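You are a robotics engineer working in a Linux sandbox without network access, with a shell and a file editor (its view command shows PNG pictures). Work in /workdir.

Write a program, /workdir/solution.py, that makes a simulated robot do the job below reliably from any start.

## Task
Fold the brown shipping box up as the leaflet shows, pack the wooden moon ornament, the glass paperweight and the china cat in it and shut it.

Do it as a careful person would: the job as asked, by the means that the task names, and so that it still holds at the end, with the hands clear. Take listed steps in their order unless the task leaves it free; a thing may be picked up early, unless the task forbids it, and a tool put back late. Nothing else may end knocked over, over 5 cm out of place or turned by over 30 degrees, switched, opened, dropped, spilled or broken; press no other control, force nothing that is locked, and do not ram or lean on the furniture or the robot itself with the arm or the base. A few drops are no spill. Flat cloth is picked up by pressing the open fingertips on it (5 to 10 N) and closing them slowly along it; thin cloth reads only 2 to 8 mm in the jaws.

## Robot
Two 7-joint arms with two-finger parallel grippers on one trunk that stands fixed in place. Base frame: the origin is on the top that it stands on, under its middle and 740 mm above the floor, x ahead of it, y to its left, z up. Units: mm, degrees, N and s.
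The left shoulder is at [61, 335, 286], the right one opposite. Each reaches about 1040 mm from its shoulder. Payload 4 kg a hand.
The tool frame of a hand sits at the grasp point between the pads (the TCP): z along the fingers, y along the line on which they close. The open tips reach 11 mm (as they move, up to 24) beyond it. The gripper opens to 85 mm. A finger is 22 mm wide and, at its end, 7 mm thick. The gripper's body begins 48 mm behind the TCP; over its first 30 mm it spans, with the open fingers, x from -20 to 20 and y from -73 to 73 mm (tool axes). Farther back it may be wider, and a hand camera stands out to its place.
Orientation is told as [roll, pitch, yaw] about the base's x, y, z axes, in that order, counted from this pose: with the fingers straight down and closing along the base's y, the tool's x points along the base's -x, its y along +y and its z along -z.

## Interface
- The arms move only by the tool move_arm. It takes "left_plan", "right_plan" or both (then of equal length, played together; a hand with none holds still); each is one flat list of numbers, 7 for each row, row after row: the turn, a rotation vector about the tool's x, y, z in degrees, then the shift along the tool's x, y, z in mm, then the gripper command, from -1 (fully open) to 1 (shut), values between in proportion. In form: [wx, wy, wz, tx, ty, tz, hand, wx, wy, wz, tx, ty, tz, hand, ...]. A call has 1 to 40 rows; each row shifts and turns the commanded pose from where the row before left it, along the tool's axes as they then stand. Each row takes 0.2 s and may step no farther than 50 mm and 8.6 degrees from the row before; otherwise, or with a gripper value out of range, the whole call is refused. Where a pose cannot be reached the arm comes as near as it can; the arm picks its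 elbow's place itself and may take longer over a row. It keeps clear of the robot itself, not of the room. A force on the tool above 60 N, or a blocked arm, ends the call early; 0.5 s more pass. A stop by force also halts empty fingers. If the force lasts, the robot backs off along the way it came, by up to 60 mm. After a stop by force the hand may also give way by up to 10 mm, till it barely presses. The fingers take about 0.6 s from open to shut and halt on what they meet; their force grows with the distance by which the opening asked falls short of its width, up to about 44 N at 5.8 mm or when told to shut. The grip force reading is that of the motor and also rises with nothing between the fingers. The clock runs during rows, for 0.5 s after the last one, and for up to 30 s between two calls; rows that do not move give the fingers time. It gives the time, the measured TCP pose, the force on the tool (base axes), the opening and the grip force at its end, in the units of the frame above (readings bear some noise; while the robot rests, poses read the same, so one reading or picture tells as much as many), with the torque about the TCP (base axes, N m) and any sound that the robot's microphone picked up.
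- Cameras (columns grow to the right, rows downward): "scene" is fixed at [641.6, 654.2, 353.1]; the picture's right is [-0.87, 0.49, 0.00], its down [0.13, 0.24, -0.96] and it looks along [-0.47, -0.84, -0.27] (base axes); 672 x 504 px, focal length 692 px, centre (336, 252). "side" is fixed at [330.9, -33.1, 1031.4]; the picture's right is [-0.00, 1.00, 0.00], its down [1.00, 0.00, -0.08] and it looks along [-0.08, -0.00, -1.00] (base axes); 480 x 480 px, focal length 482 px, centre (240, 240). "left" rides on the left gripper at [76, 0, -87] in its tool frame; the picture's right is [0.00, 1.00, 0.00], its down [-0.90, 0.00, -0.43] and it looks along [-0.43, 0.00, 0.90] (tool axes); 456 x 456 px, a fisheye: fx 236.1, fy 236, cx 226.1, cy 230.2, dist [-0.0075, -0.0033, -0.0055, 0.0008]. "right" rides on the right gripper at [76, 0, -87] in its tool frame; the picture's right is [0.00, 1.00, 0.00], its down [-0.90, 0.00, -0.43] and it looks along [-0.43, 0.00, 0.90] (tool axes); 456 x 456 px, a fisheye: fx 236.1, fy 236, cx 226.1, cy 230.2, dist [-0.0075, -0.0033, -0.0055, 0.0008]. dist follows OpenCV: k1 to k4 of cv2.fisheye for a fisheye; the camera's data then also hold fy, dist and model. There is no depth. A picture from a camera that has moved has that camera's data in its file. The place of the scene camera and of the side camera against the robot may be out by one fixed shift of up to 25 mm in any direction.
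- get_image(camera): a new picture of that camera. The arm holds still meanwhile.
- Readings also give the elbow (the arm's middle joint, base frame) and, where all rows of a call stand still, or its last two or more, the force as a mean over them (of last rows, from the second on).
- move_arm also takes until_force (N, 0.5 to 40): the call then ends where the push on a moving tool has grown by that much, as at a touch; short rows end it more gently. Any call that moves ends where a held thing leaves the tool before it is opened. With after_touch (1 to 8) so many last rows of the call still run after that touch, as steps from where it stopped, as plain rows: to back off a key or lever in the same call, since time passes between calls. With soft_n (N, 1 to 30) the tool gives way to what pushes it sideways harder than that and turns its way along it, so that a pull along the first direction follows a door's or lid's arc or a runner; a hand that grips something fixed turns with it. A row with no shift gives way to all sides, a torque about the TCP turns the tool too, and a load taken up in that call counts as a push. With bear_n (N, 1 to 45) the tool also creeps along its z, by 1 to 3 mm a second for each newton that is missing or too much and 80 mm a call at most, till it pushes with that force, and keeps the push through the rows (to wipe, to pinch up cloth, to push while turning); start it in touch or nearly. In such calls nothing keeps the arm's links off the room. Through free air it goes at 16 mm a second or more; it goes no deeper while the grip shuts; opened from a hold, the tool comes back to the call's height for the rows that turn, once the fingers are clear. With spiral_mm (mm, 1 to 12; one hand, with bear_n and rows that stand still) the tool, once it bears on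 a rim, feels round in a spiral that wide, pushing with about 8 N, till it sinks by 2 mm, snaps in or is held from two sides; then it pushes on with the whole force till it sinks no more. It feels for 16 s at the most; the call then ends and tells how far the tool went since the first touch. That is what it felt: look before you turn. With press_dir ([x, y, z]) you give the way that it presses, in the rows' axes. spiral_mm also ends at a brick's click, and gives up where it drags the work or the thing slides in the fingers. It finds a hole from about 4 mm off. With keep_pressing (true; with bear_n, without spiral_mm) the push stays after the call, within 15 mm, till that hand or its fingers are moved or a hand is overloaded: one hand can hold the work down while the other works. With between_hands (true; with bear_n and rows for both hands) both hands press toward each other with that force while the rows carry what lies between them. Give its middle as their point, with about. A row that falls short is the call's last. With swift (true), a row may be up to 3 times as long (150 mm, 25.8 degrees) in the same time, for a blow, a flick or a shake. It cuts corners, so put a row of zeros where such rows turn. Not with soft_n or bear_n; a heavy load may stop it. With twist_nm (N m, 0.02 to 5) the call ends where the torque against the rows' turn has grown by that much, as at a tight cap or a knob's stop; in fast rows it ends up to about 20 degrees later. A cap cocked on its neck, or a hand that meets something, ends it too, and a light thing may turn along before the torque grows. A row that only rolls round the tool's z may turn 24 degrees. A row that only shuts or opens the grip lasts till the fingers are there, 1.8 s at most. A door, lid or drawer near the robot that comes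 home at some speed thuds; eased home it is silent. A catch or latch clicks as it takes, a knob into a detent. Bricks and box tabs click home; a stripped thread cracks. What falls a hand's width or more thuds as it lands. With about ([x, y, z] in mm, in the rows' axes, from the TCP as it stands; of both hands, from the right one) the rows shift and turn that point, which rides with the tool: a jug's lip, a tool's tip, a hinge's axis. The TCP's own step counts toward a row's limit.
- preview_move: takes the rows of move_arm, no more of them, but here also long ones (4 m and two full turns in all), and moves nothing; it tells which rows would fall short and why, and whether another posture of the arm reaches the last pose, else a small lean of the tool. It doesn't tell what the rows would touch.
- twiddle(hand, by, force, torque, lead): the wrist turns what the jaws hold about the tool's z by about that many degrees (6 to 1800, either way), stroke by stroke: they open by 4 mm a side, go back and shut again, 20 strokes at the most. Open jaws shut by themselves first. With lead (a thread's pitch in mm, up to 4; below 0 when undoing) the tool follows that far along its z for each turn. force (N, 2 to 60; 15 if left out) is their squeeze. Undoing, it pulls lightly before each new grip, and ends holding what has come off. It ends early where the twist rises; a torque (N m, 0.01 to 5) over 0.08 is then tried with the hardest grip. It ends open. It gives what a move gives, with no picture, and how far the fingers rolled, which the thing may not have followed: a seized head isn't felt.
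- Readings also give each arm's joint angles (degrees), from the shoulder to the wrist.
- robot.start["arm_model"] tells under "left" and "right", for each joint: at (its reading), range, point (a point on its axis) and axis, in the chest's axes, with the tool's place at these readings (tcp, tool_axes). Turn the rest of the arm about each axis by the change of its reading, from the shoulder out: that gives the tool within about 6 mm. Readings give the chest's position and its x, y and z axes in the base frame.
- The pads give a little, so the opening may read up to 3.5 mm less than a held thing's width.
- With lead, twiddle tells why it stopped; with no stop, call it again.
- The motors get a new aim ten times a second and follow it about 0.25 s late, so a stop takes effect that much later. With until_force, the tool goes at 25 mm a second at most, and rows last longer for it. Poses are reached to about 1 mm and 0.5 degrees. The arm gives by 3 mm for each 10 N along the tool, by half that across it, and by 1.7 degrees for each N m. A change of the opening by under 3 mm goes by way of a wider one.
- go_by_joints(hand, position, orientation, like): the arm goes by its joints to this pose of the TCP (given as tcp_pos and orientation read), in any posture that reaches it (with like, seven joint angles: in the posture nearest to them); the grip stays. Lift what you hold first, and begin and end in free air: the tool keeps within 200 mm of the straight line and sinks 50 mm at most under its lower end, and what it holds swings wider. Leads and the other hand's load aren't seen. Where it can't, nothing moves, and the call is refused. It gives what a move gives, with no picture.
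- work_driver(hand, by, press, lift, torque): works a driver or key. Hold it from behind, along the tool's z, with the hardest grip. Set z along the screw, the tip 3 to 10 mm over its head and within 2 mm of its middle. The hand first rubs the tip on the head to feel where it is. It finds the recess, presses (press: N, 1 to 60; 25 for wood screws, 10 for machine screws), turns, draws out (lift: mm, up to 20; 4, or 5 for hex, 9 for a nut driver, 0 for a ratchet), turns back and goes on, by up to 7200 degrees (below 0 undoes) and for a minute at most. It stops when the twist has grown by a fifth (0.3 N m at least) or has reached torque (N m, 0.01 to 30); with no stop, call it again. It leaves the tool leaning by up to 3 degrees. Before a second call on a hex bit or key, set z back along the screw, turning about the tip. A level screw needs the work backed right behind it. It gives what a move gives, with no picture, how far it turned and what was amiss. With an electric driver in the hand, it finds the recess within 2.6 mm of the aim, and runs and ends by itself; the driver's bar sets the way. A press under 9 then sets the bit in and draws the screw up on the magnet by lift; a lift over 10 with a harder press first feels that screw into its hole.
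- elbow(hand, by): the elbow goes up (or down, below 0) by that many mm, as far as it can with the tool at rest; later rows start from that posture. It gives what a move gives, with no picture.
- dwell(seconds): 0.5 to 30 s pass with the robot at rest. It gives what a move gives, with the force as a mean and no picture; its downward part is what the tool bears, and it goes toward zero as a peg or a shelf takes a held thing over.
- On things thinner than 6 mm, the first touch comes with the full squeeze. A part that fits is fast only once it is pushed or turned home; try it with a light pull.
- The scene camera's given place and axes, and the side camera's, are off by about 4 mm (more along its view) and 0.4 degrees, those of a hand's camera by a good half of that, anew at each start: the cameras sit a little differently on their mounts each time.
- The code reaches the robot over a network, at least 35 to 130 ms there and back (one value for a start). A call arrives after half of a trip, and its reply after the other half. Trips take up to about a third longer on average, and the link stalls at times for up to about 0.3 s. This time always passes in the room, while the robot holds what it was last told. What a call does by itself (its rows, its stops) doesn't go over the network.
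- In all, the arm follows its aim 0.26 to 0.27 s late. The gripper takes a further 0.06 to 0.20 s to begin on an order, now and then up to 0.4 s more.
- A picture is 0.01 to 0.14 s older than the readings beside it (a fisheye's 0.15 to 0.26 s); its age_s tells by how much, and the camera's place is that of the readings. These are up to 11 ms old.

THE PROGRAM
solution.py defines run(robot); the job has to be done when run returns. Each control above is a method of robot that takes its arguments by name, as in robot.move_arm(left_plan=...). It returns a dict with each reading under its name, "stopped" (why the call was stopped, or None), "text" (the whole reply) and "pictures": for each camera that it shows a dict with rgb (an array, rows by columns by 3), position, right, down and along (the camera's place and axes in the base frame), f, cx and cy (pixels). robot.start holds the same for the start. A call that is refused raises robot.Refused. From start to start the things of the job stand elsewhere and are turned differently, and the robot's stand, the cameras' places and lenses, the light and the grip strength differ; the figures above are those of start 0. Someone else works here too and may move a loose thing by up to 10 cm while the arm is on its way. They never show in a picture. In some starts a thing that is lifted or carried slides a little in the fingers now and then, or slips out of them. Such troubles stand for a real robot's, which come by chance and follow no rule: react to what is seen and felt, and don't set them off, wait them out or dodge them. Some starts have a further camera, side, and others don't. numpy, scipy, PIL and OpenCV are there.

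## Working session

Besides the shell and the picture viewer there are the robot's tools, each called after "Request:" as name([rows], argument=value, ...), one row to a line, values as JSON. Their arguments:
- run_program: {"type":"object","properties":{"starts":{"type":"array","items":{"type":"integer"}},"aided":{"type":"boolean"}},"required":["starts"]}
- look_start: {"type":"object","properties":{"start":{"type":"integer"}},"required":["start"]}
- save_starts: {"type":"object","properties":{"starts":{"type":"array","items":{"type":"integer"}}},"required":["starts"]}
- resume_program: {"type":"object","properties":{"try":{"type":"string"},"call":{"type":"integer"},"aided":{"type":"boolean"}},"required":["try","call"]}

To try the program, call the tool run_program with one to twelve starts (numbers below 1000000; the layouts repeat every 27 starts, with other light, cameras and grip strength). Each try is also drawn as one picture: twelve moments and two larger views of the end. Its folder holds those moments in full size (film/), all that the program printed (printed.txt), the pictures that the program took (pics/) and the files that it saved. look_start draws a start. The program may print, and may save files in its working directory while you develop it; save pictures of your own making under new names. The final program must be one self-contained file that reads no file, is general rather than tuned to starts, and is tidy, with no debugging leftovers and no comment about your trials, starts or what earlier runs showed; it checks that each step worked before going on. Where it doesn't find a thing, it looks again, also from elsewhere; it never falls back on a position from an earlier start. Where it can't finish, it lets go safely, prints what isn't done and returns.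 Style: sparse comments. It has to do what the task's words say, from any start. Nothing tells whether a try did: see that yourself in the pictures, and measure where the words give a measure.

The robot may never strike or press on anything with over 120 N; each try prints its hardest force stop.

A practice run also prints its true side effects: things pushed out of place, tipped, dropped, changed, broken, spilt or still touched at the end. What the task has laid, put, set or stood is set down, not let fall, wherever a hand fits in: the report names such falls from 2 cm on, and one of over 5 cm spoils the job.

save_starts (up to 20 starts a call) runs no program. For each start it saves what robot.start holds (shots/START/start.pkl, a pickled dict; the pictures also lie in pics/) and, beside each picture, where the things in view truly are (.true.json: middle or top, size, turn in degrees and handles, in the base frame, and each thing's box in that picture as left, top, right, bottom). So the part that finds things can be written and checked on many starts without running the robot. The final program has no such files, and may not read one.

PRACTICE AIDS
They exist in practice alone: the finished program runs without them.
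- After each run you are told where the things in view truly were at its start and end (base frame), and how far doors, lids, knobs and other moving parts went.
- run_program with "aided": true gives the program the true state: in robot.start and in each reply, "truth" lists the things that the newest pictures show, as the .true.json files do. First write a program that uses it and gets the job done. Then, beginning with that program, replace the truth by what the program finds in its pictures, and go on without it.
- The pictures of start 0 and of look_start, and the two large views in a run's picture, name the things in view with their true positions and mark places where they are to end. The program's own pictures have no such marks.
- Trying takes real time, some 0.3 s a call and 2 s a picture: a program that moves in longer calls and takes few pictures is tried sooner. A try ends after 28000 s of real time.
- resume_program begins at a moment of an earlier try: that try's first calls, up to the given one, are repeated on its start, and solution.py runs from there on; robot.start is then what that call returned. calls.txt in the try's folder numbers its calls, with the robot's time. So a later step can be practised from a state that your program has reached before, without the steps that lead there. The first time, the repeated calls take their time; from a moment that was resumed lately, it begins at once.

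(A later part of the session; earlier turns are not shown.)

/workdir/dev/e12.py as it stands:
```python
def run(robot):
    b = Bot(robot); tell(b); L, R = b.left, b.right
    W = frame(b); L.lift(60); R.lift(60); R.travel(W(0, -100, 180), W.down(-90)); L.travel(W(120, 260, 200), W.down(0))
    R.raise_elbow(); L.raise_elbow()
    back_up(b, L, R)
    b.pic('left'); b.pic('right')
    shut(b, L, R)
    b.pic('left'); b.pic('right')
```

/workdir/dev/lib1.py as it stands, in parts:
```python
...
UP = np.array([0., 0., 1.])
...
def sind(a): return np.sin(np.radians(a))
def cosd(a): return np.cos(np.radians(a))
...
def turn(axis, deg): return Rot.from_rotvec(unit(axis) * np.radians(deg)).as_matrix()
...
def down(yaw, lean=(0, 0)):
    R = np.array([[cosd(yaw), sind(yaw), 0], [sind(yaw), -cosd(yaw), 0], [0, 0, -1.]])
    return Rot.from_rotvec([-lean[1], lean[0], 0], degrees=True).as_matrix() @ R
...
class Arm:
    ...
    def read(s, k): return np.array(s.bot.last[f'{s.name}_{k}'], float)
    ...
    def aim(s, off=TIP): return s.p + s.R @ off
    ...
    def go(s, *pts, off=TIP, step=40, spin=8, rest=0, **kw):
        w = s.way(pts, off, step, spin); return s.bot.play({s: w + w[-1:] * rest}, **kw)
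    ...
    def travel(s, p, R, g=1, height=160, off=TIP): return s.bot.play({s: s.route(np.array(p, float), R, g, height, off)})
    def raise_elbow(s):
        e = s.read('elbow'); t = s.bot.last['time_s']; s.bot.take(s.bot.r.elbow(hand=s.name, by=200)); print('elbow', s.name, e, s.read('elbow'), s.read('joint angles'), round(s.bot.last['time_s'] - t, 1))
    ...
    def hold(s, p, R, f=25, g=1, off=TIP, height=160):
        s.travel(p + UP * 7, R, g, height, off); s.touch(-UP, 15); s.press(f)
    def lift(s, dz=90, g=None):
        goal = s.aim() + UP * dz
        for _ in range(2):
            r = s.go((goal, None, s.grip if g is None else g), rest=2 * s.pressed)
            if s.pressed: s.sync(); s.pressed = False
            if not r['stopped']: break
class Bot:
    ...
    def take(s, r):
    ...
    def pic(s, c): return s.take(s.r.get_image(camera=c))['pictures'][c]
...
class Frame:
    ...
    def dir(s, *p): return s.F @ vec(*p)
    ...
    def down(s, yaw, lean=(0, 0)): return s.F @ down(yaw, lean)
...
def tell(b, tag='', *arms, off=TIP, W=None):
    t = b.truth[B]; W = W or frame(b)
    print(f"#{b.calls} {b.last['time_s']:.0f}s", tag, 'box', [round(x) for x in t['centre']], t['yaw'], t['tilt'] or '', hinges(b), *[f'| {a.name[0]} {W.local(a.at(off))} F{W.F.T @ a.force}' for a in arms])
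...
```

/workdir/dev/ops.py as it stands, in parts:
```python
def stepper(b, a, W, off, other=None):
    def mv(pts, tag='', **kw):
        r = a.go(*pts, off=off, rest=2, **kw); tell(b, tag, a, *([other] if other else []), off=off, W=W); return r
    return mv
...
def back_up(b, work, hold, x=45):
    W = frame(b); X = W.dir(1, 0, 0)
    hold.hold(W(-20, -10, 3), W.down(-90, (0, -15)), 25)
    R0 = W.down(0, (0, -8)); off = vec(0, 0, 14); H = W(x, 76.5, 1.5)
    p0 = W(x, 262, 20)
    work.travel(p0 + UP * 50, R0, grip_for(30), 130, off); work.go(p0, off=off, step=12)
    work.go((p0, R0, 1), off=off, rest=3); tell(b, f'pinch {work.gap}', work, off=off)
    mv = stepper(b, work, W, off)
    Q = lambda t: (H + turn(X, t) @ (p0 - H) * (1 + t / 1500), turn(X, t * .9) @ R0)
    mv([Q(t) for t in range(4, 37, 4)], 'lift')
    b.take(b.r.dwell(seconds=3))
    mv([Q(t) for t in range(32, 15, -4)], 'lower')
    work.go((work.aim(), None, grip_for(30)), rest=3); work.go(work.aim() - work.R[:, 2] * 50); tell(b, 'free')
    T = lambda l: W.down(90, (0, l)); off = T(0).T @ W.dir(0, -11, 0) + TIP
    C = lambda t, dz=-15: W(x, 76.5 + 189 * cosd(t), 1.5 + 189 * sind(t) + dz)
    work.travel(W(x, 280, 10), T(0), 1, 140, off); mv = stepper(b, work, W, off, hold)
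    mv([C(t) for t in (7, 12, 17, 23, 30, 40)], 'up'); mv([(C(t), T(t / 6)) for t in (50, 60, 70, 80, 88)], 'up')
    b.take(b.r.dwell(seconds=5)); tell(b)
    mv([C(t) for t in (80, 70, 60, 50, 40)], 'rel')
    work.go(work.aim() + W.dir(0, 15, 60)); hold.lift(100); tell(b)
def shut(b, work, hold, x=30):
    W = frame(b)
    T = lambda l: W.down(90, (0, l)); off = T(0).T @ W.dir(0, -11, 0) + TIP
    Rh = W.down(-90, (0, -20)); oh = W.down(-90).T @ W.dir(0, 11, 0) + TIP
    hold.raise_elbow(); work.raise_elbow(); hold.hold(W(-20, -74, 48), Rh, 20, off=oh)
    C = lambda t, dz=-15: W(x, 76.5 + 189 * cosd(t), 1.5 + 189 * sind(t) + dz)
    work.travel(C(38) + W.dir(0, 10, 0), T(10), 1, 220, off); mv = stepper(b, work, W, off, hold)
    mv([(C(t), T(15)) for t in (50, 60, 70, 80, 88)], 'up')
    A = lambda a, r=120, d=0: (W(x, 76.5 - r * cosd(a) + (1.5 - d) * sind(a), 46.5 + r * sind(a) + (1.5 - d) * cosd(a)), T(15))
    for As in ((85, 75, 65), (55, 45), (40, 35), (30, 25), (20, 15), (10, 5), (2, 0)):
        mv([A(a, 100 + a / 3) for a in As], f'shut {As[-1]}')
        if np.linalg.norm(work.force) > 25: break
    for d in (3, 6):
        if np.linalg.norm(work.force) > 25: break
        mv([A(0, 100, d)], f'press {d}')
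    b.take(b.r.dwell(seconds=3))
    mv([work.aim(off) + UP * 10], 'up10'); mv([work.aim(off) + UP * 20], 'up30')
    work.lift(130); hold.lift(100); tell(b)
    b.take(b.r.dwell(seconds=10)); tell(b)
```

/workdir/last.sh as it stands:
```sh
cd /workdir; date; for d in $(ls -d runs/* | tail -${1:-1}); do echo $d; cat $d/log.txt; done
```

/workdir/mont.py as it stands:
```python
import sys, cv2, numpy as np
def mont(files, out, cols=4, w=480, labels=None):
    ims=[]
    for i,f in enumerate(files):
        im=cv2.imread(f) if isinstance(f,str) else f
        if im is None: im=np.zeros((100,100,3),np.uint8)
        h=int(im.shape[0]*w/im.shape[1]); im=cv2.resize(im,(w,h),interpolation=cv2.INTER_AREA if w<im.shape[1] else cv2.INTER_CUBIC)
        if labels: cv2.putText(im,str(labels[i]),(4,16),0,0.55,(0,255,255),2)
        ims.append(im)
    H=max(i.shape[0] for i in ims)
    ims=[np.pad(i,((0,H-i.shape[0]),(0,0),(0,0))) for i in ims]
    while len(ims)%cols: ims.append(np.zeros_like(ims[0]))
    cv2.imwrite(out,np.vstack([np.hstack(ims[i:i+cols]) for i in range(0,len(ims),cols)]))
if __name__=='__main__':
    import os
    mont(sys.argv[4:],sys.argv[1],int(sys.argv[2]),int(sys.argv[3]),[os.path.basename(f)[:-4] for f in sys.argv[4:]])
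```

View /workdir/m1.png

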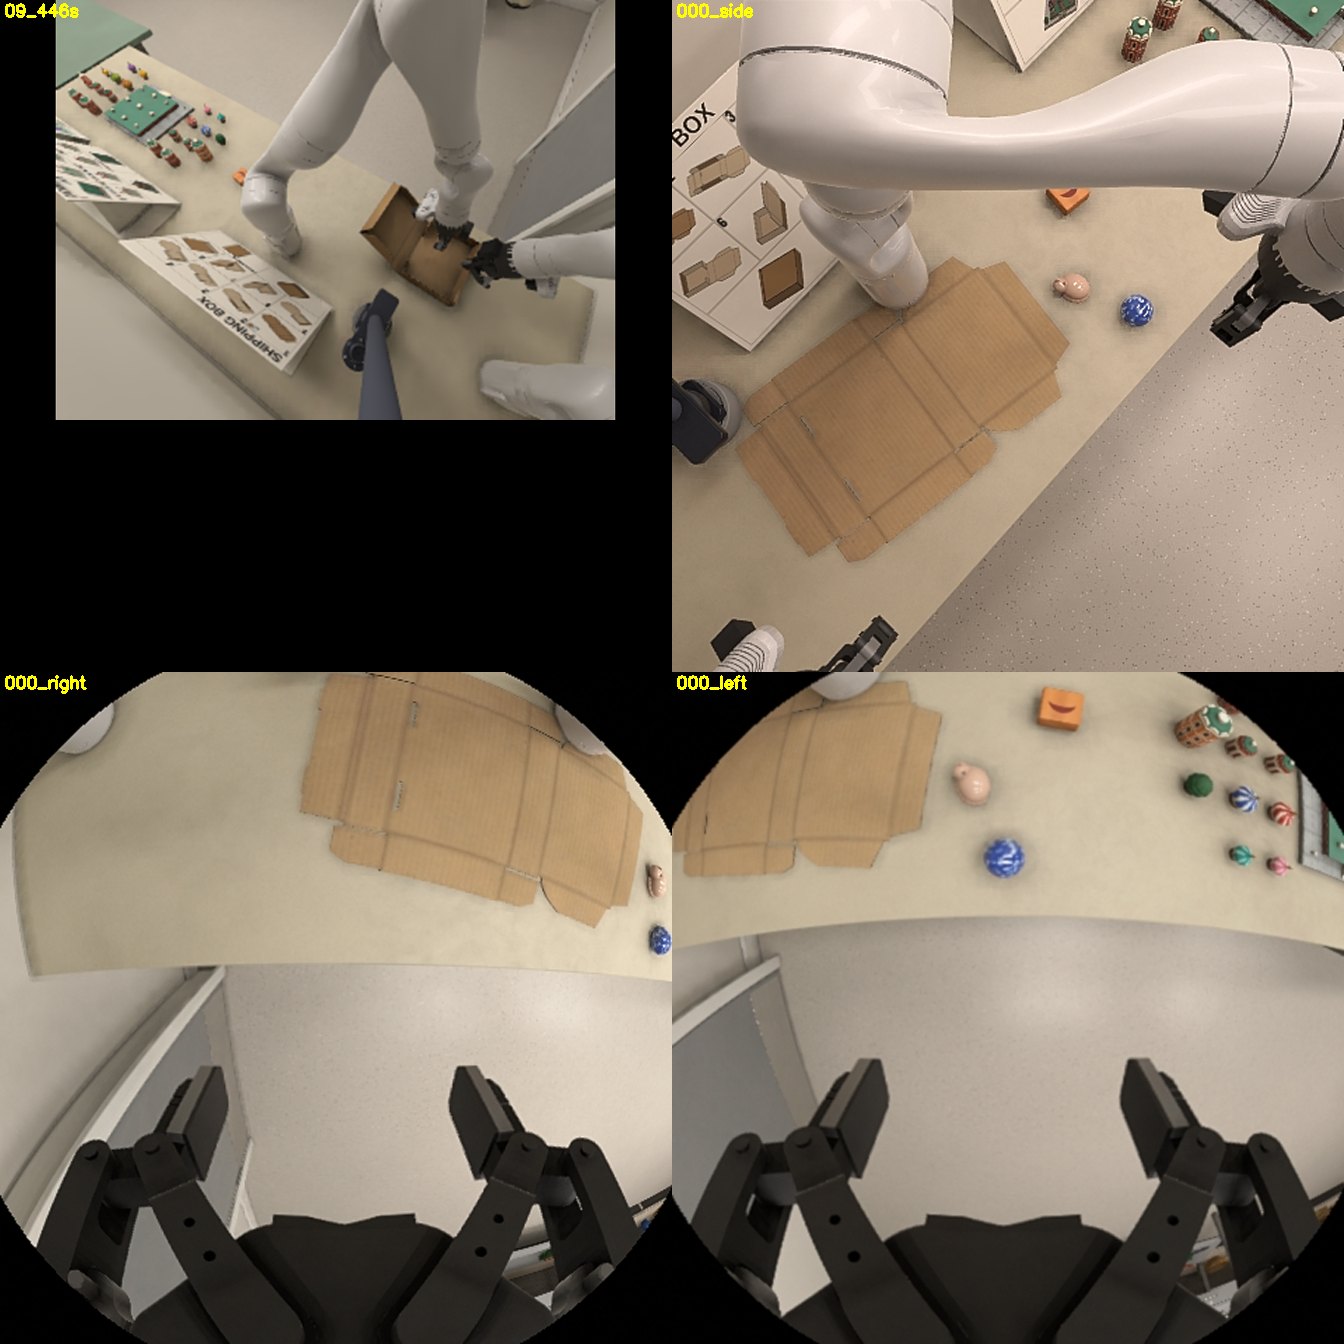

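```bash
cd /workdir; python3 mont.py m1.png 4 400 $(for s in 0 1 2 4 9 11 13 14 21 25 26 3 5 6 7 8 10 12 15 16; do cp shots/$s/pics/000_scene.png /tmp/s$s.png; echo /tmp/s$s.png; done)
```

```text
(no output)
```

View /workdir/m1.png

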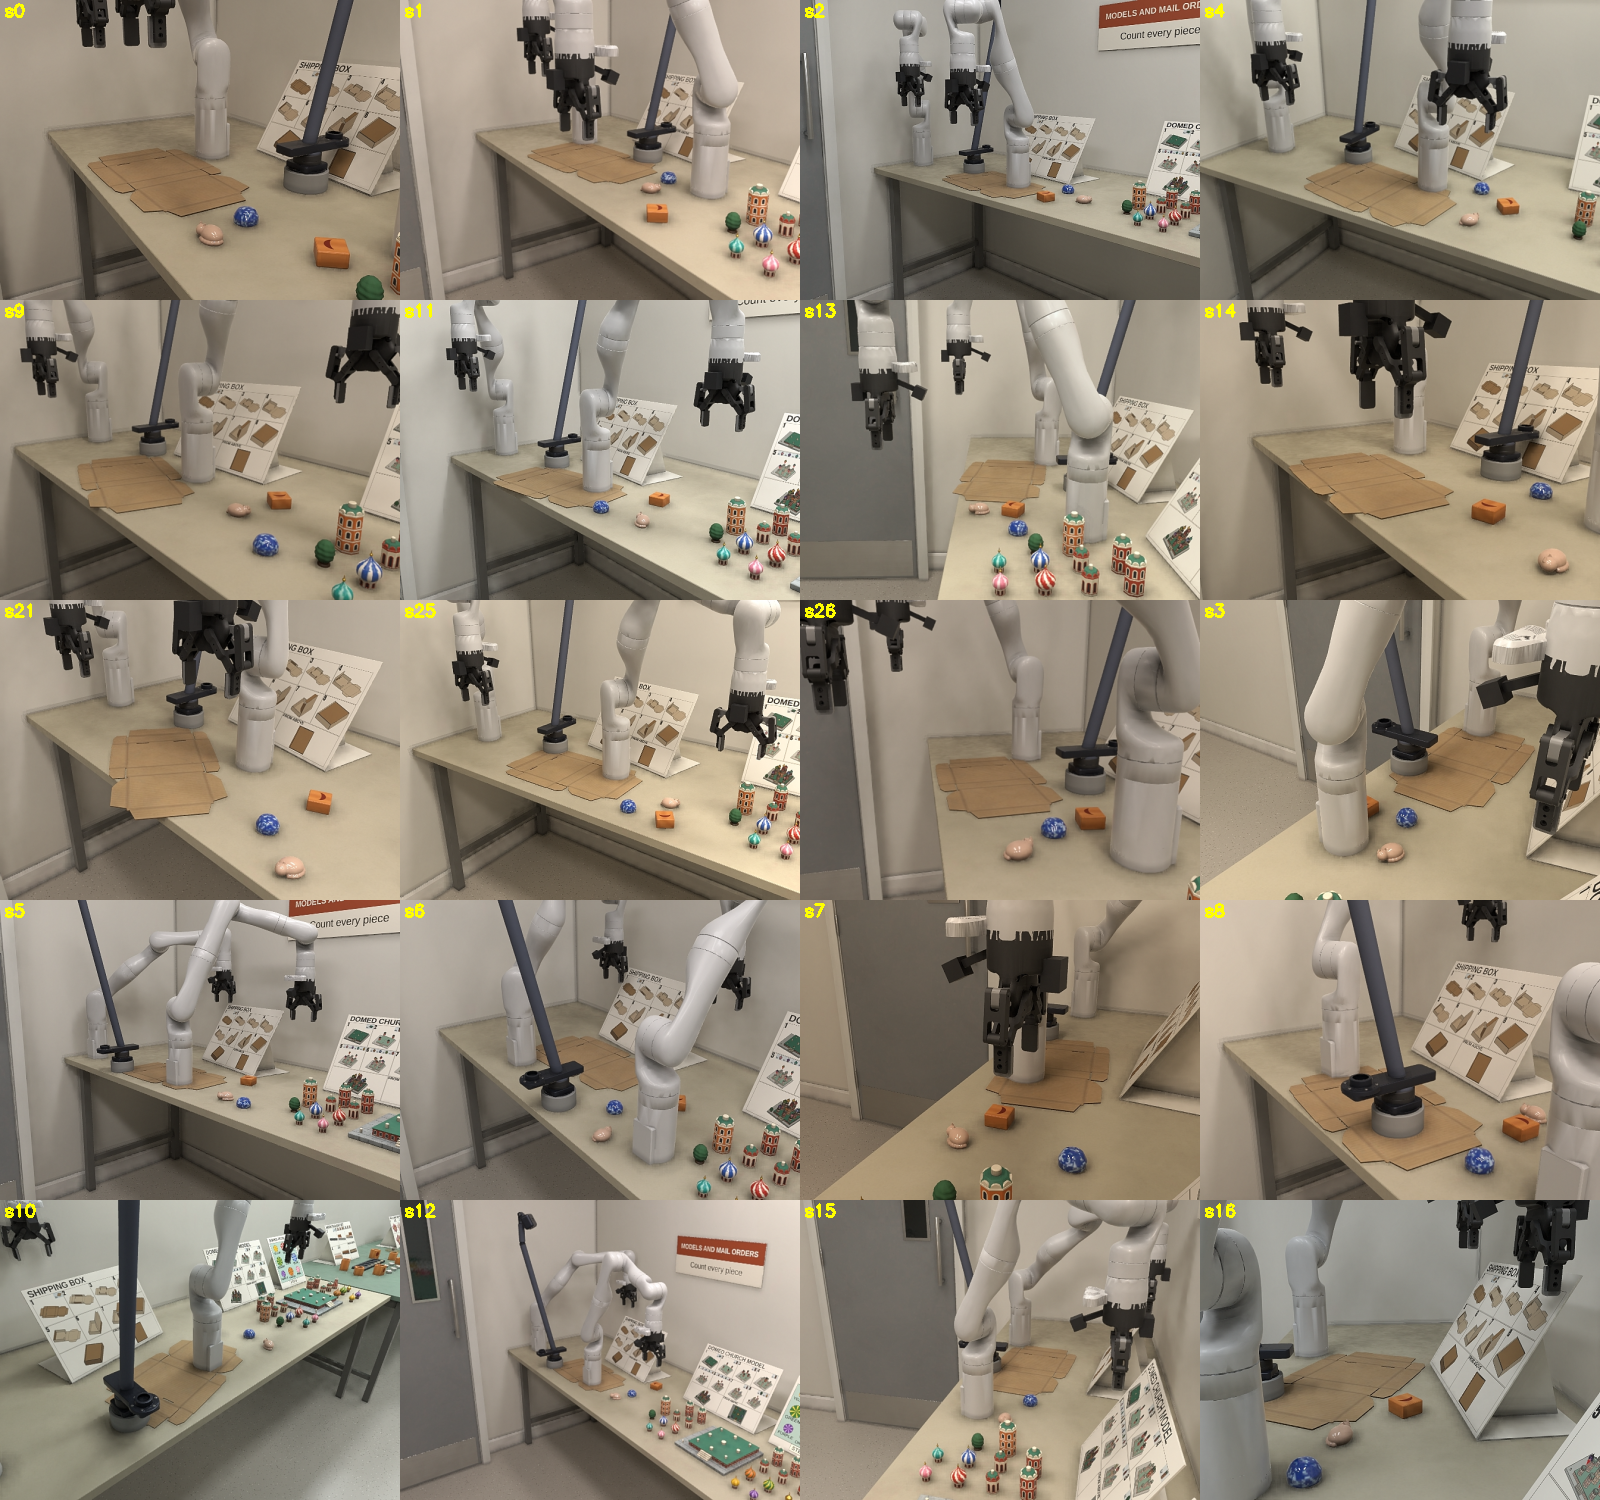

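```bash
cd /workdir/dev; python3 - <<'EOF'
s=open('ops.py').read()
s=s.replace("Rh = W.down(-90, (0, -20));","Rh = W.down(-90, (0, -12));").replace("hold.raise_elbow(); work.raise_elbow(); hold.hold(W(-20, -74, 48), Rh, 20, off=oh)","hold.hold(W(60, -74, 48), Rh, 20, off=oh, height=100)")
s=s.replace("def shut(b, work, hold, x=30)","def shut(b, work, hold, x=0)").replace("work.travel(C(38) + W.dir(0, 10, 0), T(10), 1, 220, off)","work.travel(C(30) + W.dir(0, 10, 0), T(0), 1, 200, off)").replace("mv([(C(t), T(15)) for t in (50, 60, 70, 80, 88)], 'up')","mv([(C(t), T(t / 6)) for t in (40, 50, 60, 70, 80, 88)], 'up')")
s=s.replace("mv([C(t) for t in (80, 70, 60, 50, 40)], 'rel')","mv([(C(t), T(max(0, t - 40) / 4)) for t in (80, 70, 60, 50, 40, 32)], 'rel')").replace("def shut(b, work, hold, x=0)","def shut(b, work, hold, x=40)")
open('ops.py','w').write(s)
s=open('e12.py').read()
s=s.replace("    R.raise_elbow(); L.raise_elbow()\n","")
open('e12.py','w').write(s)
EOF
cat lib1.py ops.py e12.py > ../solution.py
```

```text
(no output)
```

Request:
resume_program(try="033_start17", call=173, aided=true)

```text
start 17: the program ran to its end; ended at 451 s after 43 calls; force stops 0; side effects: none; picture: runs/036_start17/film.png
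truly, at the start (base frame, mm): brown shipping box middle [184.0, 147.0, 2.0], turned -10.0 degrees; wooden moon ornament middle [158.0, 597.0, 14.0], turned -8.0 degrees; brown shipping box inside top [184.0, 149.0, 3.0], turned -10.0 degrees; glass paperweight middle [352.0, 532.0, 16.0], turned -74.0 degrees; china cat middle [261.0, 494.0, 14.0], turned 14.0 degrees; brown shipping box right front ear middle [286.0, 26.0, 2.0], turned to -0.0 degrees (shut 90.0, open 0.0); brown shipping box right side middle [304.0, 127.0, 2.0], turned to 0.0 degrees (shut 90.0, open 0.0); brown shipping box front wall middle [167.0, 50.0, 2.0], turned to -0.0 degrees (shut 90.0, open 0.0); brown shipping box wall top middle [163.0, 24.0, 2.0], turned to -0.0 degrees (shut 90.0, open 0.0); brown shipping box inner wall middle [158.0, -1.0, 2.0], turned to 0.0 degrees (shut 90.0, open 0.0); brown shipping box right back ear middle [321.0, 224.0, 2.0], turned to 0.0 degrees (shut 90.0, open 0.0); brown shipping box lid flap middle [232.0, 426.0, 2.0], turned to 0.0 degrees (shut 90.0, open 0.0); brown shipping box right lid wing middle [328.0, 322.0, 2.0], turned to 0.0 degrees (shut 90.0, open 0.0); brown shipping box back wall middle [201.0, 245.0, 2.0], turned to -0.0 degrees (shut 90.0, open 0.0); model tree middle [235.0, 770.0, 22.0], turned 90.0 degrees; brown shipping box lid middle [217.0, 338.0, 2.0], turned to 0.0 degrees (shut 90.0, open 0.0)
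truly, at the end (base frame, mm): brown shipping box middle [261.0, -58.0, 2.0], turned 0.0 degrees; wooden moon ornament middle [158.0, 597.0, 14.0], turned -8.0 degrees; brown shipping box inside top [261.0, -56.0, 3.0], turned 0.0 degrees; glass paperweight middle [352.0, 532.0, 16.0], turned -74.0 degrees; china cat middle [261.0, 494.0, 14.0], turned 14.0 degrees; brown shipping box lid flap middle [260.0, 24.0, 175.0], turned to 97.1 degrees (shut 90.0, open 0.0); brown shipping box wall top middle [261.0, -131.0, 46.0], turned to 94.7 degrees (shut 90.0, open 0.0); brown shipping box front wall middle [261.0, -134.0, 24.0], turned to 89.4 degrees (shut 90.0, open 0.0); brown shipping box inner wall middle [261.0, -127.0, 24.0], turned to 84.4 degrees (shut 90.0, open 0.0); brown shipping box right lid wing middle [351.0, 29.0, 109.0], turned to 101.9 degrees (shut 90.0, open 0.0); brown shipping box right side middle [359.0, -57.0, 24.0], turned to 91.1 degrees (shut 90.0, open 0.0); brown shipping box lid middle [260.0, 45.0, 107.0], turned to 44.1 degrees (shut 90.0, open 0.0); brown shipping box left lid wing middle [169.0, 27.0, 109.0], turned to 101.8 degrees (shut 90.0, open 0.0); brown shipping box right back ear middle [333.0, 17.0, 23.0], turned to 88.2 degrees (shut 90.0, open 0.0); brown shipping box left side middle [162.0, -59.0, 24.0], turned to 89.8 degrees (shut 90.0, open 0.0); brown shipping box back wall middle [260.0, 34.0, 19.0], turned to 48.7 degrees (shut 90.0, open 0.0)
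truly, parts that move: brown shipping box right front ear turns from 90 (shut) to 0 (open) degrees: -0 at the start, -0 to -0 on the way, -0 at the end; brown shipping box right side turns from 90 (shut) to 0 (open) degrees: 0 at the start, 0 to 91.1 on the way, 91.1 at the end; brown shipping box front wall turns from 90 (shut) to 0 (open) degrees: -0 at the start, -0 to 89.8 on the way, 89.4 at the end; brown shipping box wall top turns from 90 (shut) to 0 (open) degrees: -0 at the start, -0 to 94.7 on the way, 94.7 at the end; brown shipping box inner wall turns from 90 (shut) to 0 (open) degrees: 0 at the start, 0 to 90.5 on the way, 84.4 at the end; brown shipping box right back ear turns from 90 (shut) to 0 (open) degrees: 0 at the start, 0 to 90.9 on the way, 88.2 at the end; brown shipping box lid flap turns from 90 (shut) to 0 (open) degrees: 0 at the start, 0 to 98.2 on the way, 97.1 at the end; brown shipping box right lid wing turns from 90 (shut) to 0 (open) degrees: 0 at the start, 0 to 102 on the way, 101.9 at the end
```

```bash
/workdir/last.sh | sed 's/RS=.*IW=[0-9]*//' | cut -c1-220
```

```text
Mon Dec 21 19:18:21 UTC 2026
runs/036_start17
#0 362s  box [259, -59, 2] 1.0   FL=98 RW=102 LW=102
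#10 384s pinch 3.3 box [259, -59, 2] 1.0   FL=98 RW=102 LW=102 | l [ 45.5 262.1  20.1] F[-0.1 -0.6  0.2]
#11 387s lift box [259, -58, 2] 1.0   BW=29 LID=10 FL=91 RW=102 LW=102 | l [ 44.9 216.5 127.4] F[-1.4 -5.4 -5. ]
#13 392s lower box [260, -57, 2] 0.0   BW=15 LID=2 FL=95 RW=102 LW=102 | l [ 46.  251.1  71.6] F[-3.3 -4.  -1.6]
#15 396s free box [260, -57, 1] 0.0   BW=9 FL=95 RW=102 LW=102
#17 402s up box [260, -57, 1] 0.0   BW=31 LID=12 FL=95 RW=102 LW=102 | l [ 45.7 222.  107.3] F[-0.6  2.8  1.5] | r [-19.4   0.1   8.1] F[ 0.3 -0.1 23.8]
#18 404s up box [260, -57, 1] 0.0   BW=80 LID=11 FL=95 RW=102 LW=102 | l [ 46.8  83.6 173.8] F[-0.1  0.3  0.3] | r [-19.4   0.1   8.1] F[ 0.4 -0.  23.8]
#19 409s  box [260, -57, 1] 0.0   BW=81 LID=10 FL=95 RW=102 LW=102
#20 412s rel box [260, -57, 1] 0.0   BW=38 FL=95 RW=102 LW=102 | l [ 46.7 237.9  85.3] F[ 0.4  0.3 -0.5] | r [-19.4  -0.    8.1] F[ 0.4  0.1 24.3]
#22 414s  box [260, -58, 2] 0.0   BW=38 FL=95 RW=102 LW=102
#29 423s up box [260, -58, 2] 0.0   BW=83 LID=7 FL=95 RW=102 LW=102 | l [ 42.2  84.2 174.5] F[0.3 0.4 0.1] | r [ 60.3 -73.8  47.6] F[-3.3 -2.1 19.3]
#30 424s shut 65 box [260, -58, 2] 1.0   BW=91 LID=24 FL=95 RW=102 LW=102 | l [ 42.3  27.7 156.9] F[0.5 0.4 0.6] | r [ 60.3 -73.5  47.6] F[-3.4 -1.6 19. ]
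#31 426s shut 45 box [260, -58, 2] 1.0   BW=91 LID=44 FL=95 RW=102 LW=102 | l [ 43.3  -2.6 129.4] F[-0.3  0.6  0.7] | r [ 60.4 -73.6  47.6] F[-3.2 -2.  19.1]
#32 427s shut 35 box [260, -57, 2] 1.0   BW=90 LID=54 FL=95 RW=102 LW=102 | l [ 43.7 -12.1 111.1] F[0.5 0.3 1.3] | r [ 60.5 -73.5  47.6] F[-3.1 -1.6 18.8]
#33 429s shut 25 box [260, -57, 2] 1.0   BW=90 LID=65 FL=95 RW=102 LW=102 | l [ 42.9 -19.3  93. ] F[0.1 0.  1.3] | r [ 60.5 -73.5  47.6] F[-2.9 -1.7 18.9]
#34 430s shut 15 box [260, -57, 2] 1.0   BW=90 LID=75 FL=95 RW=102 LW=102 | l [ 42.1 -22.8  74.3] F[-0.1  0.2  1.2] | r [ 60.6 -73.5  47.6] F[-2.9 -1.6 19.2]
#35 432s shut 5 box [260, -58, 1] 1.0   BW=91 LID=75 FL=95 RW=102 LW=102 | l [ 42.4 -23.7  73.3] F[-6.6 10.8 36.2] | r [ 60.6 -73.5  47.5] F[-2.7 -1.1 19.4]
#37 436s up10 box [261, -58, 2] 0.0   BW=90 LID=82 FL=97 RW=102 LW=102 | l [ 41.4 -24.1  65.4] F[-0.2  0.4  1. ] | r [ 60.8 -73.7  47.7] F[-2.4 -1.6 21.3]
#38 438s up30 box [261, -58, 2] 0.0   BW=87 LID=73 FL=97 RW=102 LW=102 | l [ 41.4 -24.1  86. ] F[-0.1  0.9  0.6] | r [ 60.8 -73.8  47.6] F[-2.7 -1.1 20.5]
#40 440s  box [261, -58, 2] 0.0   BW=49 LID=44 FL=97 RW=102 LW=102
#41 451s  box [261, -58, 2] 0.0   BW=49 LID=44 FL=97 RW=102 LW=102
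```

```bash
cd /workdir/dev; python3 - <<'EOF'
s=open('ops.py').read()
i=s.index("    mv([(C(t), T(t / 6)) for t in (40, 50, 60, 70, 80, 88)], 'up')\n    A =")
s=s[:i]+'''    mv([(C(t), T(t / 6)) for t in (40, 50, 60, 70, 80)], 'up')
    A = lambda a, bw=80, r=127, d=0: (W(x, 76.5 + 45 * cosd(bw) - r * cosd(a) - (d - 1.5) * sind(a), 1.5 + 45 * sind(bw) + r * sind(a) + (1.5 - d) * cosd(a)), T(min(15, max(0, a - 10) / 2)))
    mv([A(a) for a in (95, 85, 75, 65, 55, 45)], 'shut')
    hold.lift(60); hold.go(hold.aim() + W.dir(100, -50, 40)); mv = stepper(b, work, W, off)
    for As in ((35, 25), (20, 15), (12, 9), (6, 3)):
        mv([A(a) for a in As], f'shut {As[-1]}')
        if np.linalg.norm(work.force) > 25: break
    for bw, d in ((85, 0), (90, 0), (90, 2), (93, 4), (95, 6)):
        if np.linalg.norm(work.force) > 25: break
        mv([A(0, bw, 127, d)], f'press {bw} {d}')
    b.take(b.r.dwell(seconds=5)); b.pic('left'); b.pic('right')
    mv([work.aim(off) + UP * 10], 'up10'); mv([work.aim(off) + UP * 20], 'up30')
    work.lift(130); tell(b)
    b.take(b.r.dwell(seconds=10)); tell(b)
'''
open('ops.py','w').write(s)
EOF
cat lib1.py ops.py e12.py > ../solution.py
```

```text
(no output)
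```

Request:
resume_program(try="033_start17", call=173, aided=true)

```text
start 17: the program ran to its end; ended at 452 s after 44 calls; force stops 0; side effects: none; picture: runs/037_start17/film.png
truly, at the start (base frame, mm): brown shipping box middle [184.0, 147.0, 2.0], turned -10.0 degrees; wooden moon ornament middle [158.0, 597.0, 14.0], turned -8.0 degrees; brown shipping box inside top [184.0, 149.0, 3.0], turned -10.0 degrees; glass paperweight middle [352.0, 532.0, 16.0], turned -74.0 degrees; china cat middle [261.0, 494.0, 14.0], turned 14.0 degrees; brown shipping box right front ear middle [286.0, 26.0, 2.0], turned to -0.0 degrees (shut 90.0, open 0.0); brown shipping box right side middle [304.0, 127.0, 2.0], turned to 0.0 degrees (shut 90.0, open 0.0); brown shipping box front wall middle [167.0, 50.0, 2.0], turned to -0.0 degrees (shut 90.0, open 0.0); brown shipping box wall top middle [163.0, 24.0, 2.0], turned to -0.0 degrees (shut 90.0, open 0.0); brown shipping box inner wall middle [158.0, -1.0, 2.0], turned to 0.0 degrees (shut 90.0, open 0.0); brown shipping box right back ear middle [321.0, 224.0, 2.0], turned to 0.0 degrees (shut 90.0, open 0.0); brown shipping box lid flap middle [232.0, 426.0, 2.0], turned to 0.0 degrees (shut 90.0, open 0.0); brown shipping box right lid wing middle [328.0, 322.0, 2.0], turned to 0.0 degrees (shut 90.0, open 0.0); brown shipping box back wall middle [201.0, 245.0, 2.0], turned to -0.0 degrees (shut 90.0, open 0.0); model tree middle [235.0, 770.0, 22.0], turned 90.0 degrees; brown shipping box lid middle [217.0, 338.0, 2.0], turned to 0.0 degrees (shut 90.0, open 0.0)
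truly, at the end (base frame, mm): brown shipping box middle [197.0, -253.0, 2.0], turned -25.0 degrees; wooden moon ornament middle [158.0, 597.0, 14.0], turned -8.0 degrees; brown shipping box inside top [198.0, -251.0, 3.0], turned -25.0 degrees; glass paperweight middle [352.0, 532.0, 16.0], turned -74.0 degrees; china cat middle [261.0, 494.0, 14.0], turned 14.0 degrees; brown shipping box right lid wing middle [347.0, -148.0, 79.0], turned to 101.9 degrees (shut 90.0, open 0.0); brown shipping box lid flap middle [284.0, -69.0, 128.0], turned to 98.3 degrees (shut 90.0, open 0.0); brown shipping box right back ear middle [295.0, -217.0, 23.0], turned to 88.0 degrees (shut 90.0, open 0.0); brown shipping box lid middle [269.0, -100.0, 65.0], turned to 31.3 degrees (shut 90.0, open 0.0); brown shipping box left lid wing middle [183.0, -70.0, 79.0], turned to 101.8 degrees (shut 90.0, open 0.0); brown shipping box right side middle [286.0, -295.0, 24.0], turned to 91.1 degrees (shut 90.0, open 0.0); brown shipping box back wall middle [239.0, -164.0, 8.0], turned to 15.3 degrees (shut 90.0, open 0.0); brown shipping box left back ear middle [162.0, -153.0, 24.0], turned to 86.1 degrees (shut 90.0, open 0.0); brown shipping box wall top middle [165.0, -319.0, 47.0], turned to 88.3 degrees (shut 90.0, open 0.0); brown shipping box inner wall middle [167.0, -316.0, 25.0], turned to 90.8 degrees (shut 90.0, open 0.0); brown shipping box front wall middle [164.0, -322.0, 24.0], turned to 89.4 degrees (shut 90.0, open 0.0)
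truly, parts that move: brown shipping box right front ear turns from 90 (shut) to 0 (open) degrees: -0 at the start, -0 to -0 on the way, -0 at the end; brown shipping box right side turns from 90 (shut) to 0 (open) degrees: 0 at the start, 0 to 91.1 on the way, 91.1 at the end; brown shipping box front wall turns from 90 (shut) to 0 (open) degrees: -0 at the start, -0 to 90.1 on the way, 89.4 at the end; brown shipping box wall top turns from 90 (shut) to 0 (open) degrees: -0 at the start, -0 to 88.6 on the way, 88.3 at the end; brown shipping box inner wall turns from 90 (shut) to 0 (open) degrees: 0 at the start, 0 to 90.8 on the way, 90.8 at the end; brown shipping box right back ear turns from 90 (shut) to 0 (open) degrees: 0 at the start, 0 to 90 on the way, 88 at the end; brown shipping box lid flap turns from 90 (shut) to 0 (open) degrees: 0 at the start, 0 to 111.1 on the way, 98.3 at the end; brown shipping box right lid wing turns from 90 (shut) to 0 (open) degrees: 0 at the start, 0 to 102 on the way, 101.9 at the end
```

```bash
/workdir/last.sh | sed 's/RS=.*IW=[0-9]*//' | cut -c1-220 | tail -n +13
```

```text
#29 423s up box [260, -58, 2] 0.0   BW=75 LID=6 FL=95 RW=102 LW=102 | l [ 41.5 110.5 171.8] F[-0.3  0.  -0.2] | r [ 60.8 -72.9  47.8] F[-2.8 -1.7 19.9]
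#30 425s shut box [260, -58, 2] 0.0   BW=91 LID=42 FL=95 RW=102 LW=102 | l [ 41.9  -3.7 136.1] F[0.5 0.4 0.6] | r [ 60.9 -72.8  47.8] F[-2.9 -1.2 20.4]
#33 429s shut 25 box [196, -251, 2] -24.0   BW=26 LID=32 FL=98 RW=102 LW=102 | l [ 43.6 -28.5 102.5] F[2.4 4.2 5.9]
#34 430s shut 15 box [197, -254, 2] -25.0   LID=63 FL=98 RW=102 LW=102 | l [ 45.3 -35.5  88.3] F[ 3.2  9.4 16.7]
#35 432s shut 9 box [197, -257, 2] -26.0   LID=62 FL=101 RW=102 LW=102 | l [ 50.4 -35.8  85.8] F[ 5.8 20.6 36.5]
#39 439s up10 box [197, -257, 2] -26.0   LID=64 FL=111 RW=102 LW=102 | l [ 48.6 -39.8  87. ] F[ 7.2  9.1 20.7]
#40 440s up30 box [197, -253, 2] -25.0   BW=8 LID=59 FL=105 RW=102 LW=102 | l [ 41.3 -40.9  97.7] F[0.6 1.8 2.9]
#41 441s  box [197, -253, 2] -25.0   BW=15 LID=31 FL=98 RW=102 LW=102
#42 452s  box [197, -253, 2] -25.0   BW=15 LID=31 FL=98 RW=102 LW=102
```

```bash
cd /workdir/dev; python3 - <<'EOF'
s=open('ops.py').read()
s=s.replace("turn(X, t * .9) @ R0","turn(X, t * 1.25) @ R0").replace("(1 + t / 1500)","(1 - t / 5000)")
s=s.replace("T(min(15, max(0, a - 10) / 2)))","T(15))").replace("def shut(b, work, hold, x=40)","def shut(b, work, hold, x=20)")
s=s.replace("    hold.lift(60); hold.go(hold.aim() + W.dir(100, -50, 40)); mv = stepper(b, work, W, off)\n","")
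s=s.replace("A = lambda a, bw=80, r=127, d=0:","A = lambda a, bw=88, r=120, d=0:")
s=s.replace("for bw, d in ((85, 0), (90, 0), (90, 2), (93, 4), (95, 6)):","for bw, d in ((90, -3), (90, 0), (90, 3), (93, 5)):").replace("mv([A(0, bw, 127, d)]","mv([A(0, bw, 120, d)]")
s=s.replace("    work.lift(130); tell(b)\n    b.take(b.r.dwell(seconds=10)); tell(b)","    work.go(work.aim() + UP * 130, step=12); hold.lift(80); tell(b)\n    b.take(b.r.dwell(seconds=10)); tell(b)")
open('ops.py','w').write(s)
EOF
cat lib1.py ops.py e12.py > ../solution.py
```

```text
(no output)
```

Request:
resume_program(try="033_start17", call=173, aided=true)

```text
start 17: the program ran to its end; ended at 458 s after 48 calls; force stops 0; side effects: none; picture: runs/038_start17/film.png
truly, at the start (base frame, mm): brown shipping box middle [184.0, 147.0, 2.0], turned -10.0 degrees; wooden moon ornament middle [158.0, 597.0, 14.0], turned -8.0 degrees; brown shipping box inside top [184.0, 149.0, 3.0], turned -10.0 degrees; glass paperweight middle [352.0, 532.0, 16.0], turned -74.0 degrees; china cat middle [261.0, 494.0, 14.0], turned 14.0 degrees; brown shipping box right front ear middle [286.0, 26.0, 2.0], turned to -0.0 degrees (shut 90.0, open 0.0); brown shipping box right side middle [304.0, 127.0, 2.0], turned to 0.0 degrees (shut 90.0, open 0.0); brown shipping box front wall middle [167.0, 50.0, 2.0], turned to -0.0 degrees (shut 90.0, open 0.0); brown shipping box wall top middle [163.0, 24.0, 2.0], turned to -0.0 degrees (shut 90.0, open 0.0); brown shipping box inner wall middle [158.0, -1.0, 2.0], turned to 0.0 degrees (shut 90.0, open 0.0); brown shipping box right back ear middle [321.0, 224.0, 2.0], turned to 0.0 degrees (shut 90.0, open 0.0); brown shipping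 box lid flap middle [232.0, 426.0, 2.0], turned to 0.0 degrees (shut 90.0, open 0.0); brown shipping box right lid wing middle [328.0, 322.0, 2.0], turned to 0.0 degrees (shut 90.0, open 0.0); brown shipping box back wall middle [201.0, 245.0, 2.0], turned to -0.0 degrees (shut 90.0, open 0.0); model tree middle [235.0, 770.0, 22.0], turned 90.0 degrees; brown shipping box lid middle [217.0, 338.0, 2.0], turned to 0.0 degrees (shut 90.0, open 0.0)
truly, at the end (base frame, mm): brown shipping box middle [261.0, -58.0, 2.0], turned 0.0 degrees; wooden moon ornament middle [158.0, 597.0, 14.0], turned -8.0 degrees; brown shipping box inside top [261.0, -57.0, 3.0], turned 0.0 degrees; glass paperweight middle [352.0, 532.0, 16.0], turned -74.0 degrees; china cat middle [261.0, 494.0, 14.0], turned 14.0 degrees; brown shipping box lid flap middle [260.0, -9.0, 167.0], turned to 97.8 degrees (shut 90.0, open 0.0); brown shipping box wall top middle [261.0, -132.0, 47.0], turned to 88.5 degrees (shut 90.0, open 0.0); brown shipping box front wall middle [261.0, -135.0, 24.0], turned to 89.3 degrees (shut 90.0, open 0.0); brown shipping box inner wall middle [261.0, -128.0, 25.0], turned to 90.5 degrees (shut 90.0, open 0.0); brown shipping box right side middle [359.0, -58.0, 24.0], turned to 91.1 degrees (shut 90.0, open 0.0); brown shipping box lid middle [260.0, 27.0, 105.0], turned to 54.9 degrees (shut 90.0, open 0.0); brown shipping box right lid wing middle [351.0, 11.0, 104.0], turned to 101.9 degrees (shut 90.0, open 0.0); brown shipping box left lid wing middle [169.0, 9.0, 104.0], turned to 101.8 degrees (shut 90.0, open 0.0); brown shipping box right back ear middle [333.0, 16.0, 23.0], turned to 88.2 degrees (shut 90.0, open 0.0); brown shipping box left side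 middle [162.0, -59.0, 24.0], turned to 89.5 degrees (shut 90.0, open 0.0); brown shipping box back wall middle [260.0, 33.0, 19.0], turned to 50.9 degrees (shut 90.0, open 0.0)
truly, parts that move: brown shipping box right front ear turns from 90 (shut) to 0 (open) degrees: -0 at the start, -0 to -0 on the way, -0 at the end; brown shipping box right side turns from 90 (shut) to 0 (open) degrees: 0 at the start, 0 to 91.1 on the way, 91.1 at the end; brown shipping box front wall turns from 90 (shut) to 0 (open) degrees: -0 at the start, -0 to 89.7 on the way, 89.3 at the end; brown shipping box wall top turns from 90 (shut) to 0 (open) degrees: -0 at the start, -0 to 88.6 on the way, 88.5 at the end; brown shipping box inner wall turns from 90 (shut) to 0 (open) degrees: 0 at the start, 0 to 90.5 on the way, 90.5 at the end; brown shipping box right back ear turns from 90 (shut) to 0 (open) degrees: 0 at the start, 0 to 91.5 on the way, 88.2 at the end; brown shipping box lid flap turns from 90 (shut) to 0 (open) degrees: 0 at the start, 0 to 102 on the way, 97.8 at the end; brown shipping box right lid wing turns from 90 (shut) to 0 (open) degrees: 0 at the start, 0 to 102 on the way, 101.9 at the end
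```

```bash
/workdir/last.sh | sed 's/RS=.*IW=[0-9]*//' | cut -c1-220 | tail -n +4
```

```text
#10 384s pinch 2.9 box [259, -59, 2] 1.0   FL=98 RW=102 LW=102 | l [ 45.2 262.2  19.9] F[ 0.1 -0.2  0.2]
#11 386s lift box [259, -58, 2] 1.0   BW=23 LID=12 FL=102 RW=102 LW=102 | l [ 44.1 223.4 111.8] F[ 0.4 -2.6 -2.8]
RESYNC 13 left 15.6 6.4 [ 50.7  31.8   6.2 124.3  17.9  41.2 -60.8] []
#13 392s lower box [260, -58, 1] 0.0   BW=10 LID=2 FL=100 RW=102 LW=102 | l [ 45.5 254.4  55.5] F[-1.1  1.7 -0.2]
#15 394s free box [260, -58, 1] 0.0   BW=6 FL=98 RW=102 LW=102
#17 400s up box [260, -58, 1] 0.0   BW=25 LID=18 FL=98 RW=102 LW=102 | l [ 43.8 221.7 106.3] F[0.7 3.3 2.4] | r [-19.7  -1.4   8. ] F[-0.8 -2.1 25.4]
#18 403s up box [260, -58, 1] 0.0   BW=76 LID=17 FL=98 RW=102 LW=102 | l [ 46.3  82.3 173.2] F[0.1 0.1 0.2] | r [-19.6  -1.4   8. ] F[-0.8 -2.2 25. ]
#19 408s  box [260, -58, 1] 0.0   BW=77 LID=16 FL=98 RW=102 LW=102
#20 410s rel box [260, -58, 1] 0.0   BW=36 LID=5 FL=98 RW=102 LW=102 | l [ 45.7 236.7  84. ] F[ 0.3  0.4 -0.6] | r [-19.6  -1.3   8.1] F[-0.3 -1.6 25.1]
#22 413s  box [260, -58, 2] 0.0   BW=36 LID=5 FL=98 RW=102 LW=102
#29 422s up box [260, -58, 2] 0.0   BW=71 LID=11 FL=98 RW=102 LW=102 | l [ 20.7 109.2 170.8] F[-0.1  0.   0.4] | r [ 59.2 -73.1  48.2] F[-3.7 -2.  19.3]
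#30 424s shut box [260, -58, 2] 0.0   BW=91 LID=44 FL=98 RW=102 LW=102 | l [ 21.4  -5.7 130.3] F[0.6 0.6 0.6] | r [ 59.3 -73.   48.2] F[-3.5 -1.9 19.1]
#31 425s shut 25 box [260, -58, 2] 0.0   BW=90 LID=65 FL=98 RW=102 LW=102 | l [ 22.6 -30.8  97.7] F[0.2 0.8 0.3] | r [ 59.3 -72.9  48.2] F[-3.7 -1.9 19. ]
#32 427s shut 15 box [260, -58, 2] 0.0   BW=90 LID=75 FL=98 RW=102 LW=102 | l [ 23.5 -36.6  77.2] F[ 0.1 -0.2  1.4] | r [ 59.4 -72.8  48.2] F[-3.1 -1.  19.1]
#33 428s shut 9 box [260, -58, 2] 0.0   BW=90 LID=83 FL=98 RW=102 LW=102 | l [ 21.9 -40.6  64.5] F[0.1 0.4 0.9] | r [ 59.4 -72.8  48.2] F[-3.2 -1.4 19.2]
#34 430s shut 3 box [260, -58, 2] 0.0   BW=90 LID=90 FL=98 RW=102 LW=102 | l [ 21.8 -42.2  52.6] F[0.2 0.6 1. ] | r [ 59.5 -72.8  48.2] F[-3.  -1.3 18.8]
#35 431s press 90 -3 box [260, -58, 2] 0.0   BW=90 LID=92 FL=98 RW=102 LW=102 | l [ 21.7 -43.8  49.1] F[0.4 0.1 1.1] | r [ 59.5 -72.8  48.2] F[-2.7 -1.1 18.7]
#36 432s press 90 0 box [260, -58, 2] 0.0   BW=91 LID=92 FL=98 RW=102 LW=102 | l [ 21.7 -43.8  48.7] F[-0.3  1.5  6.5] | r [ 59.8 -72.9  48.1] F[-3.1 -1.3 18.8]
#37 433s press 90 3 box [260, -58, 2] 0.0   BW=91 LID=92 FL=98 RW=102 LW=102 | l [ 22.  -43.9  48.4] F[-1.6  3.  12.6] | r [ 59.8 -72.9  48.1] F[-2.8 -1.7 18.6]
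#38 434s press 93 5 box [260, -58, 2] 0.0   BW=91 LID=92 FL=98 RW=102 LW=102 | l [ 22.2 -44.4  48.2] F[-2.5  7.3 18. ] | r [ 59.8 -72.9  48.1] F[-3.  -1.5 18.8]
#42 441s up10 box [261, -58, 2] 0.0   BW=90 LID=92 FL=98 RW=102 LW=102 | l [ 21.7 -46.5  50.6] F[-0.4 -0.2  0.6] | r [ 60.1 -73.1  48.1] F[-2.7 -1.7 19. ]
#43 442s up30 box [261, -58, 2] 0.0   BW=86 LID=85 FL=98 RW=102 LW=102 | l [ 22.4 -46.   70.1] F[-0.3  0.2  1.2] | r [ 60.2 -73.   48.1] F[-2.3 -1.9 18.9]
#45 447s  box [261, -58, 2] 0.0   BW=51 LID=55 FL=98 RW=102 LW=102
#46 457s  box [261, -58, 2] 0.0   BW=51 LID=55 FL=98 RW=102 LW=102
```

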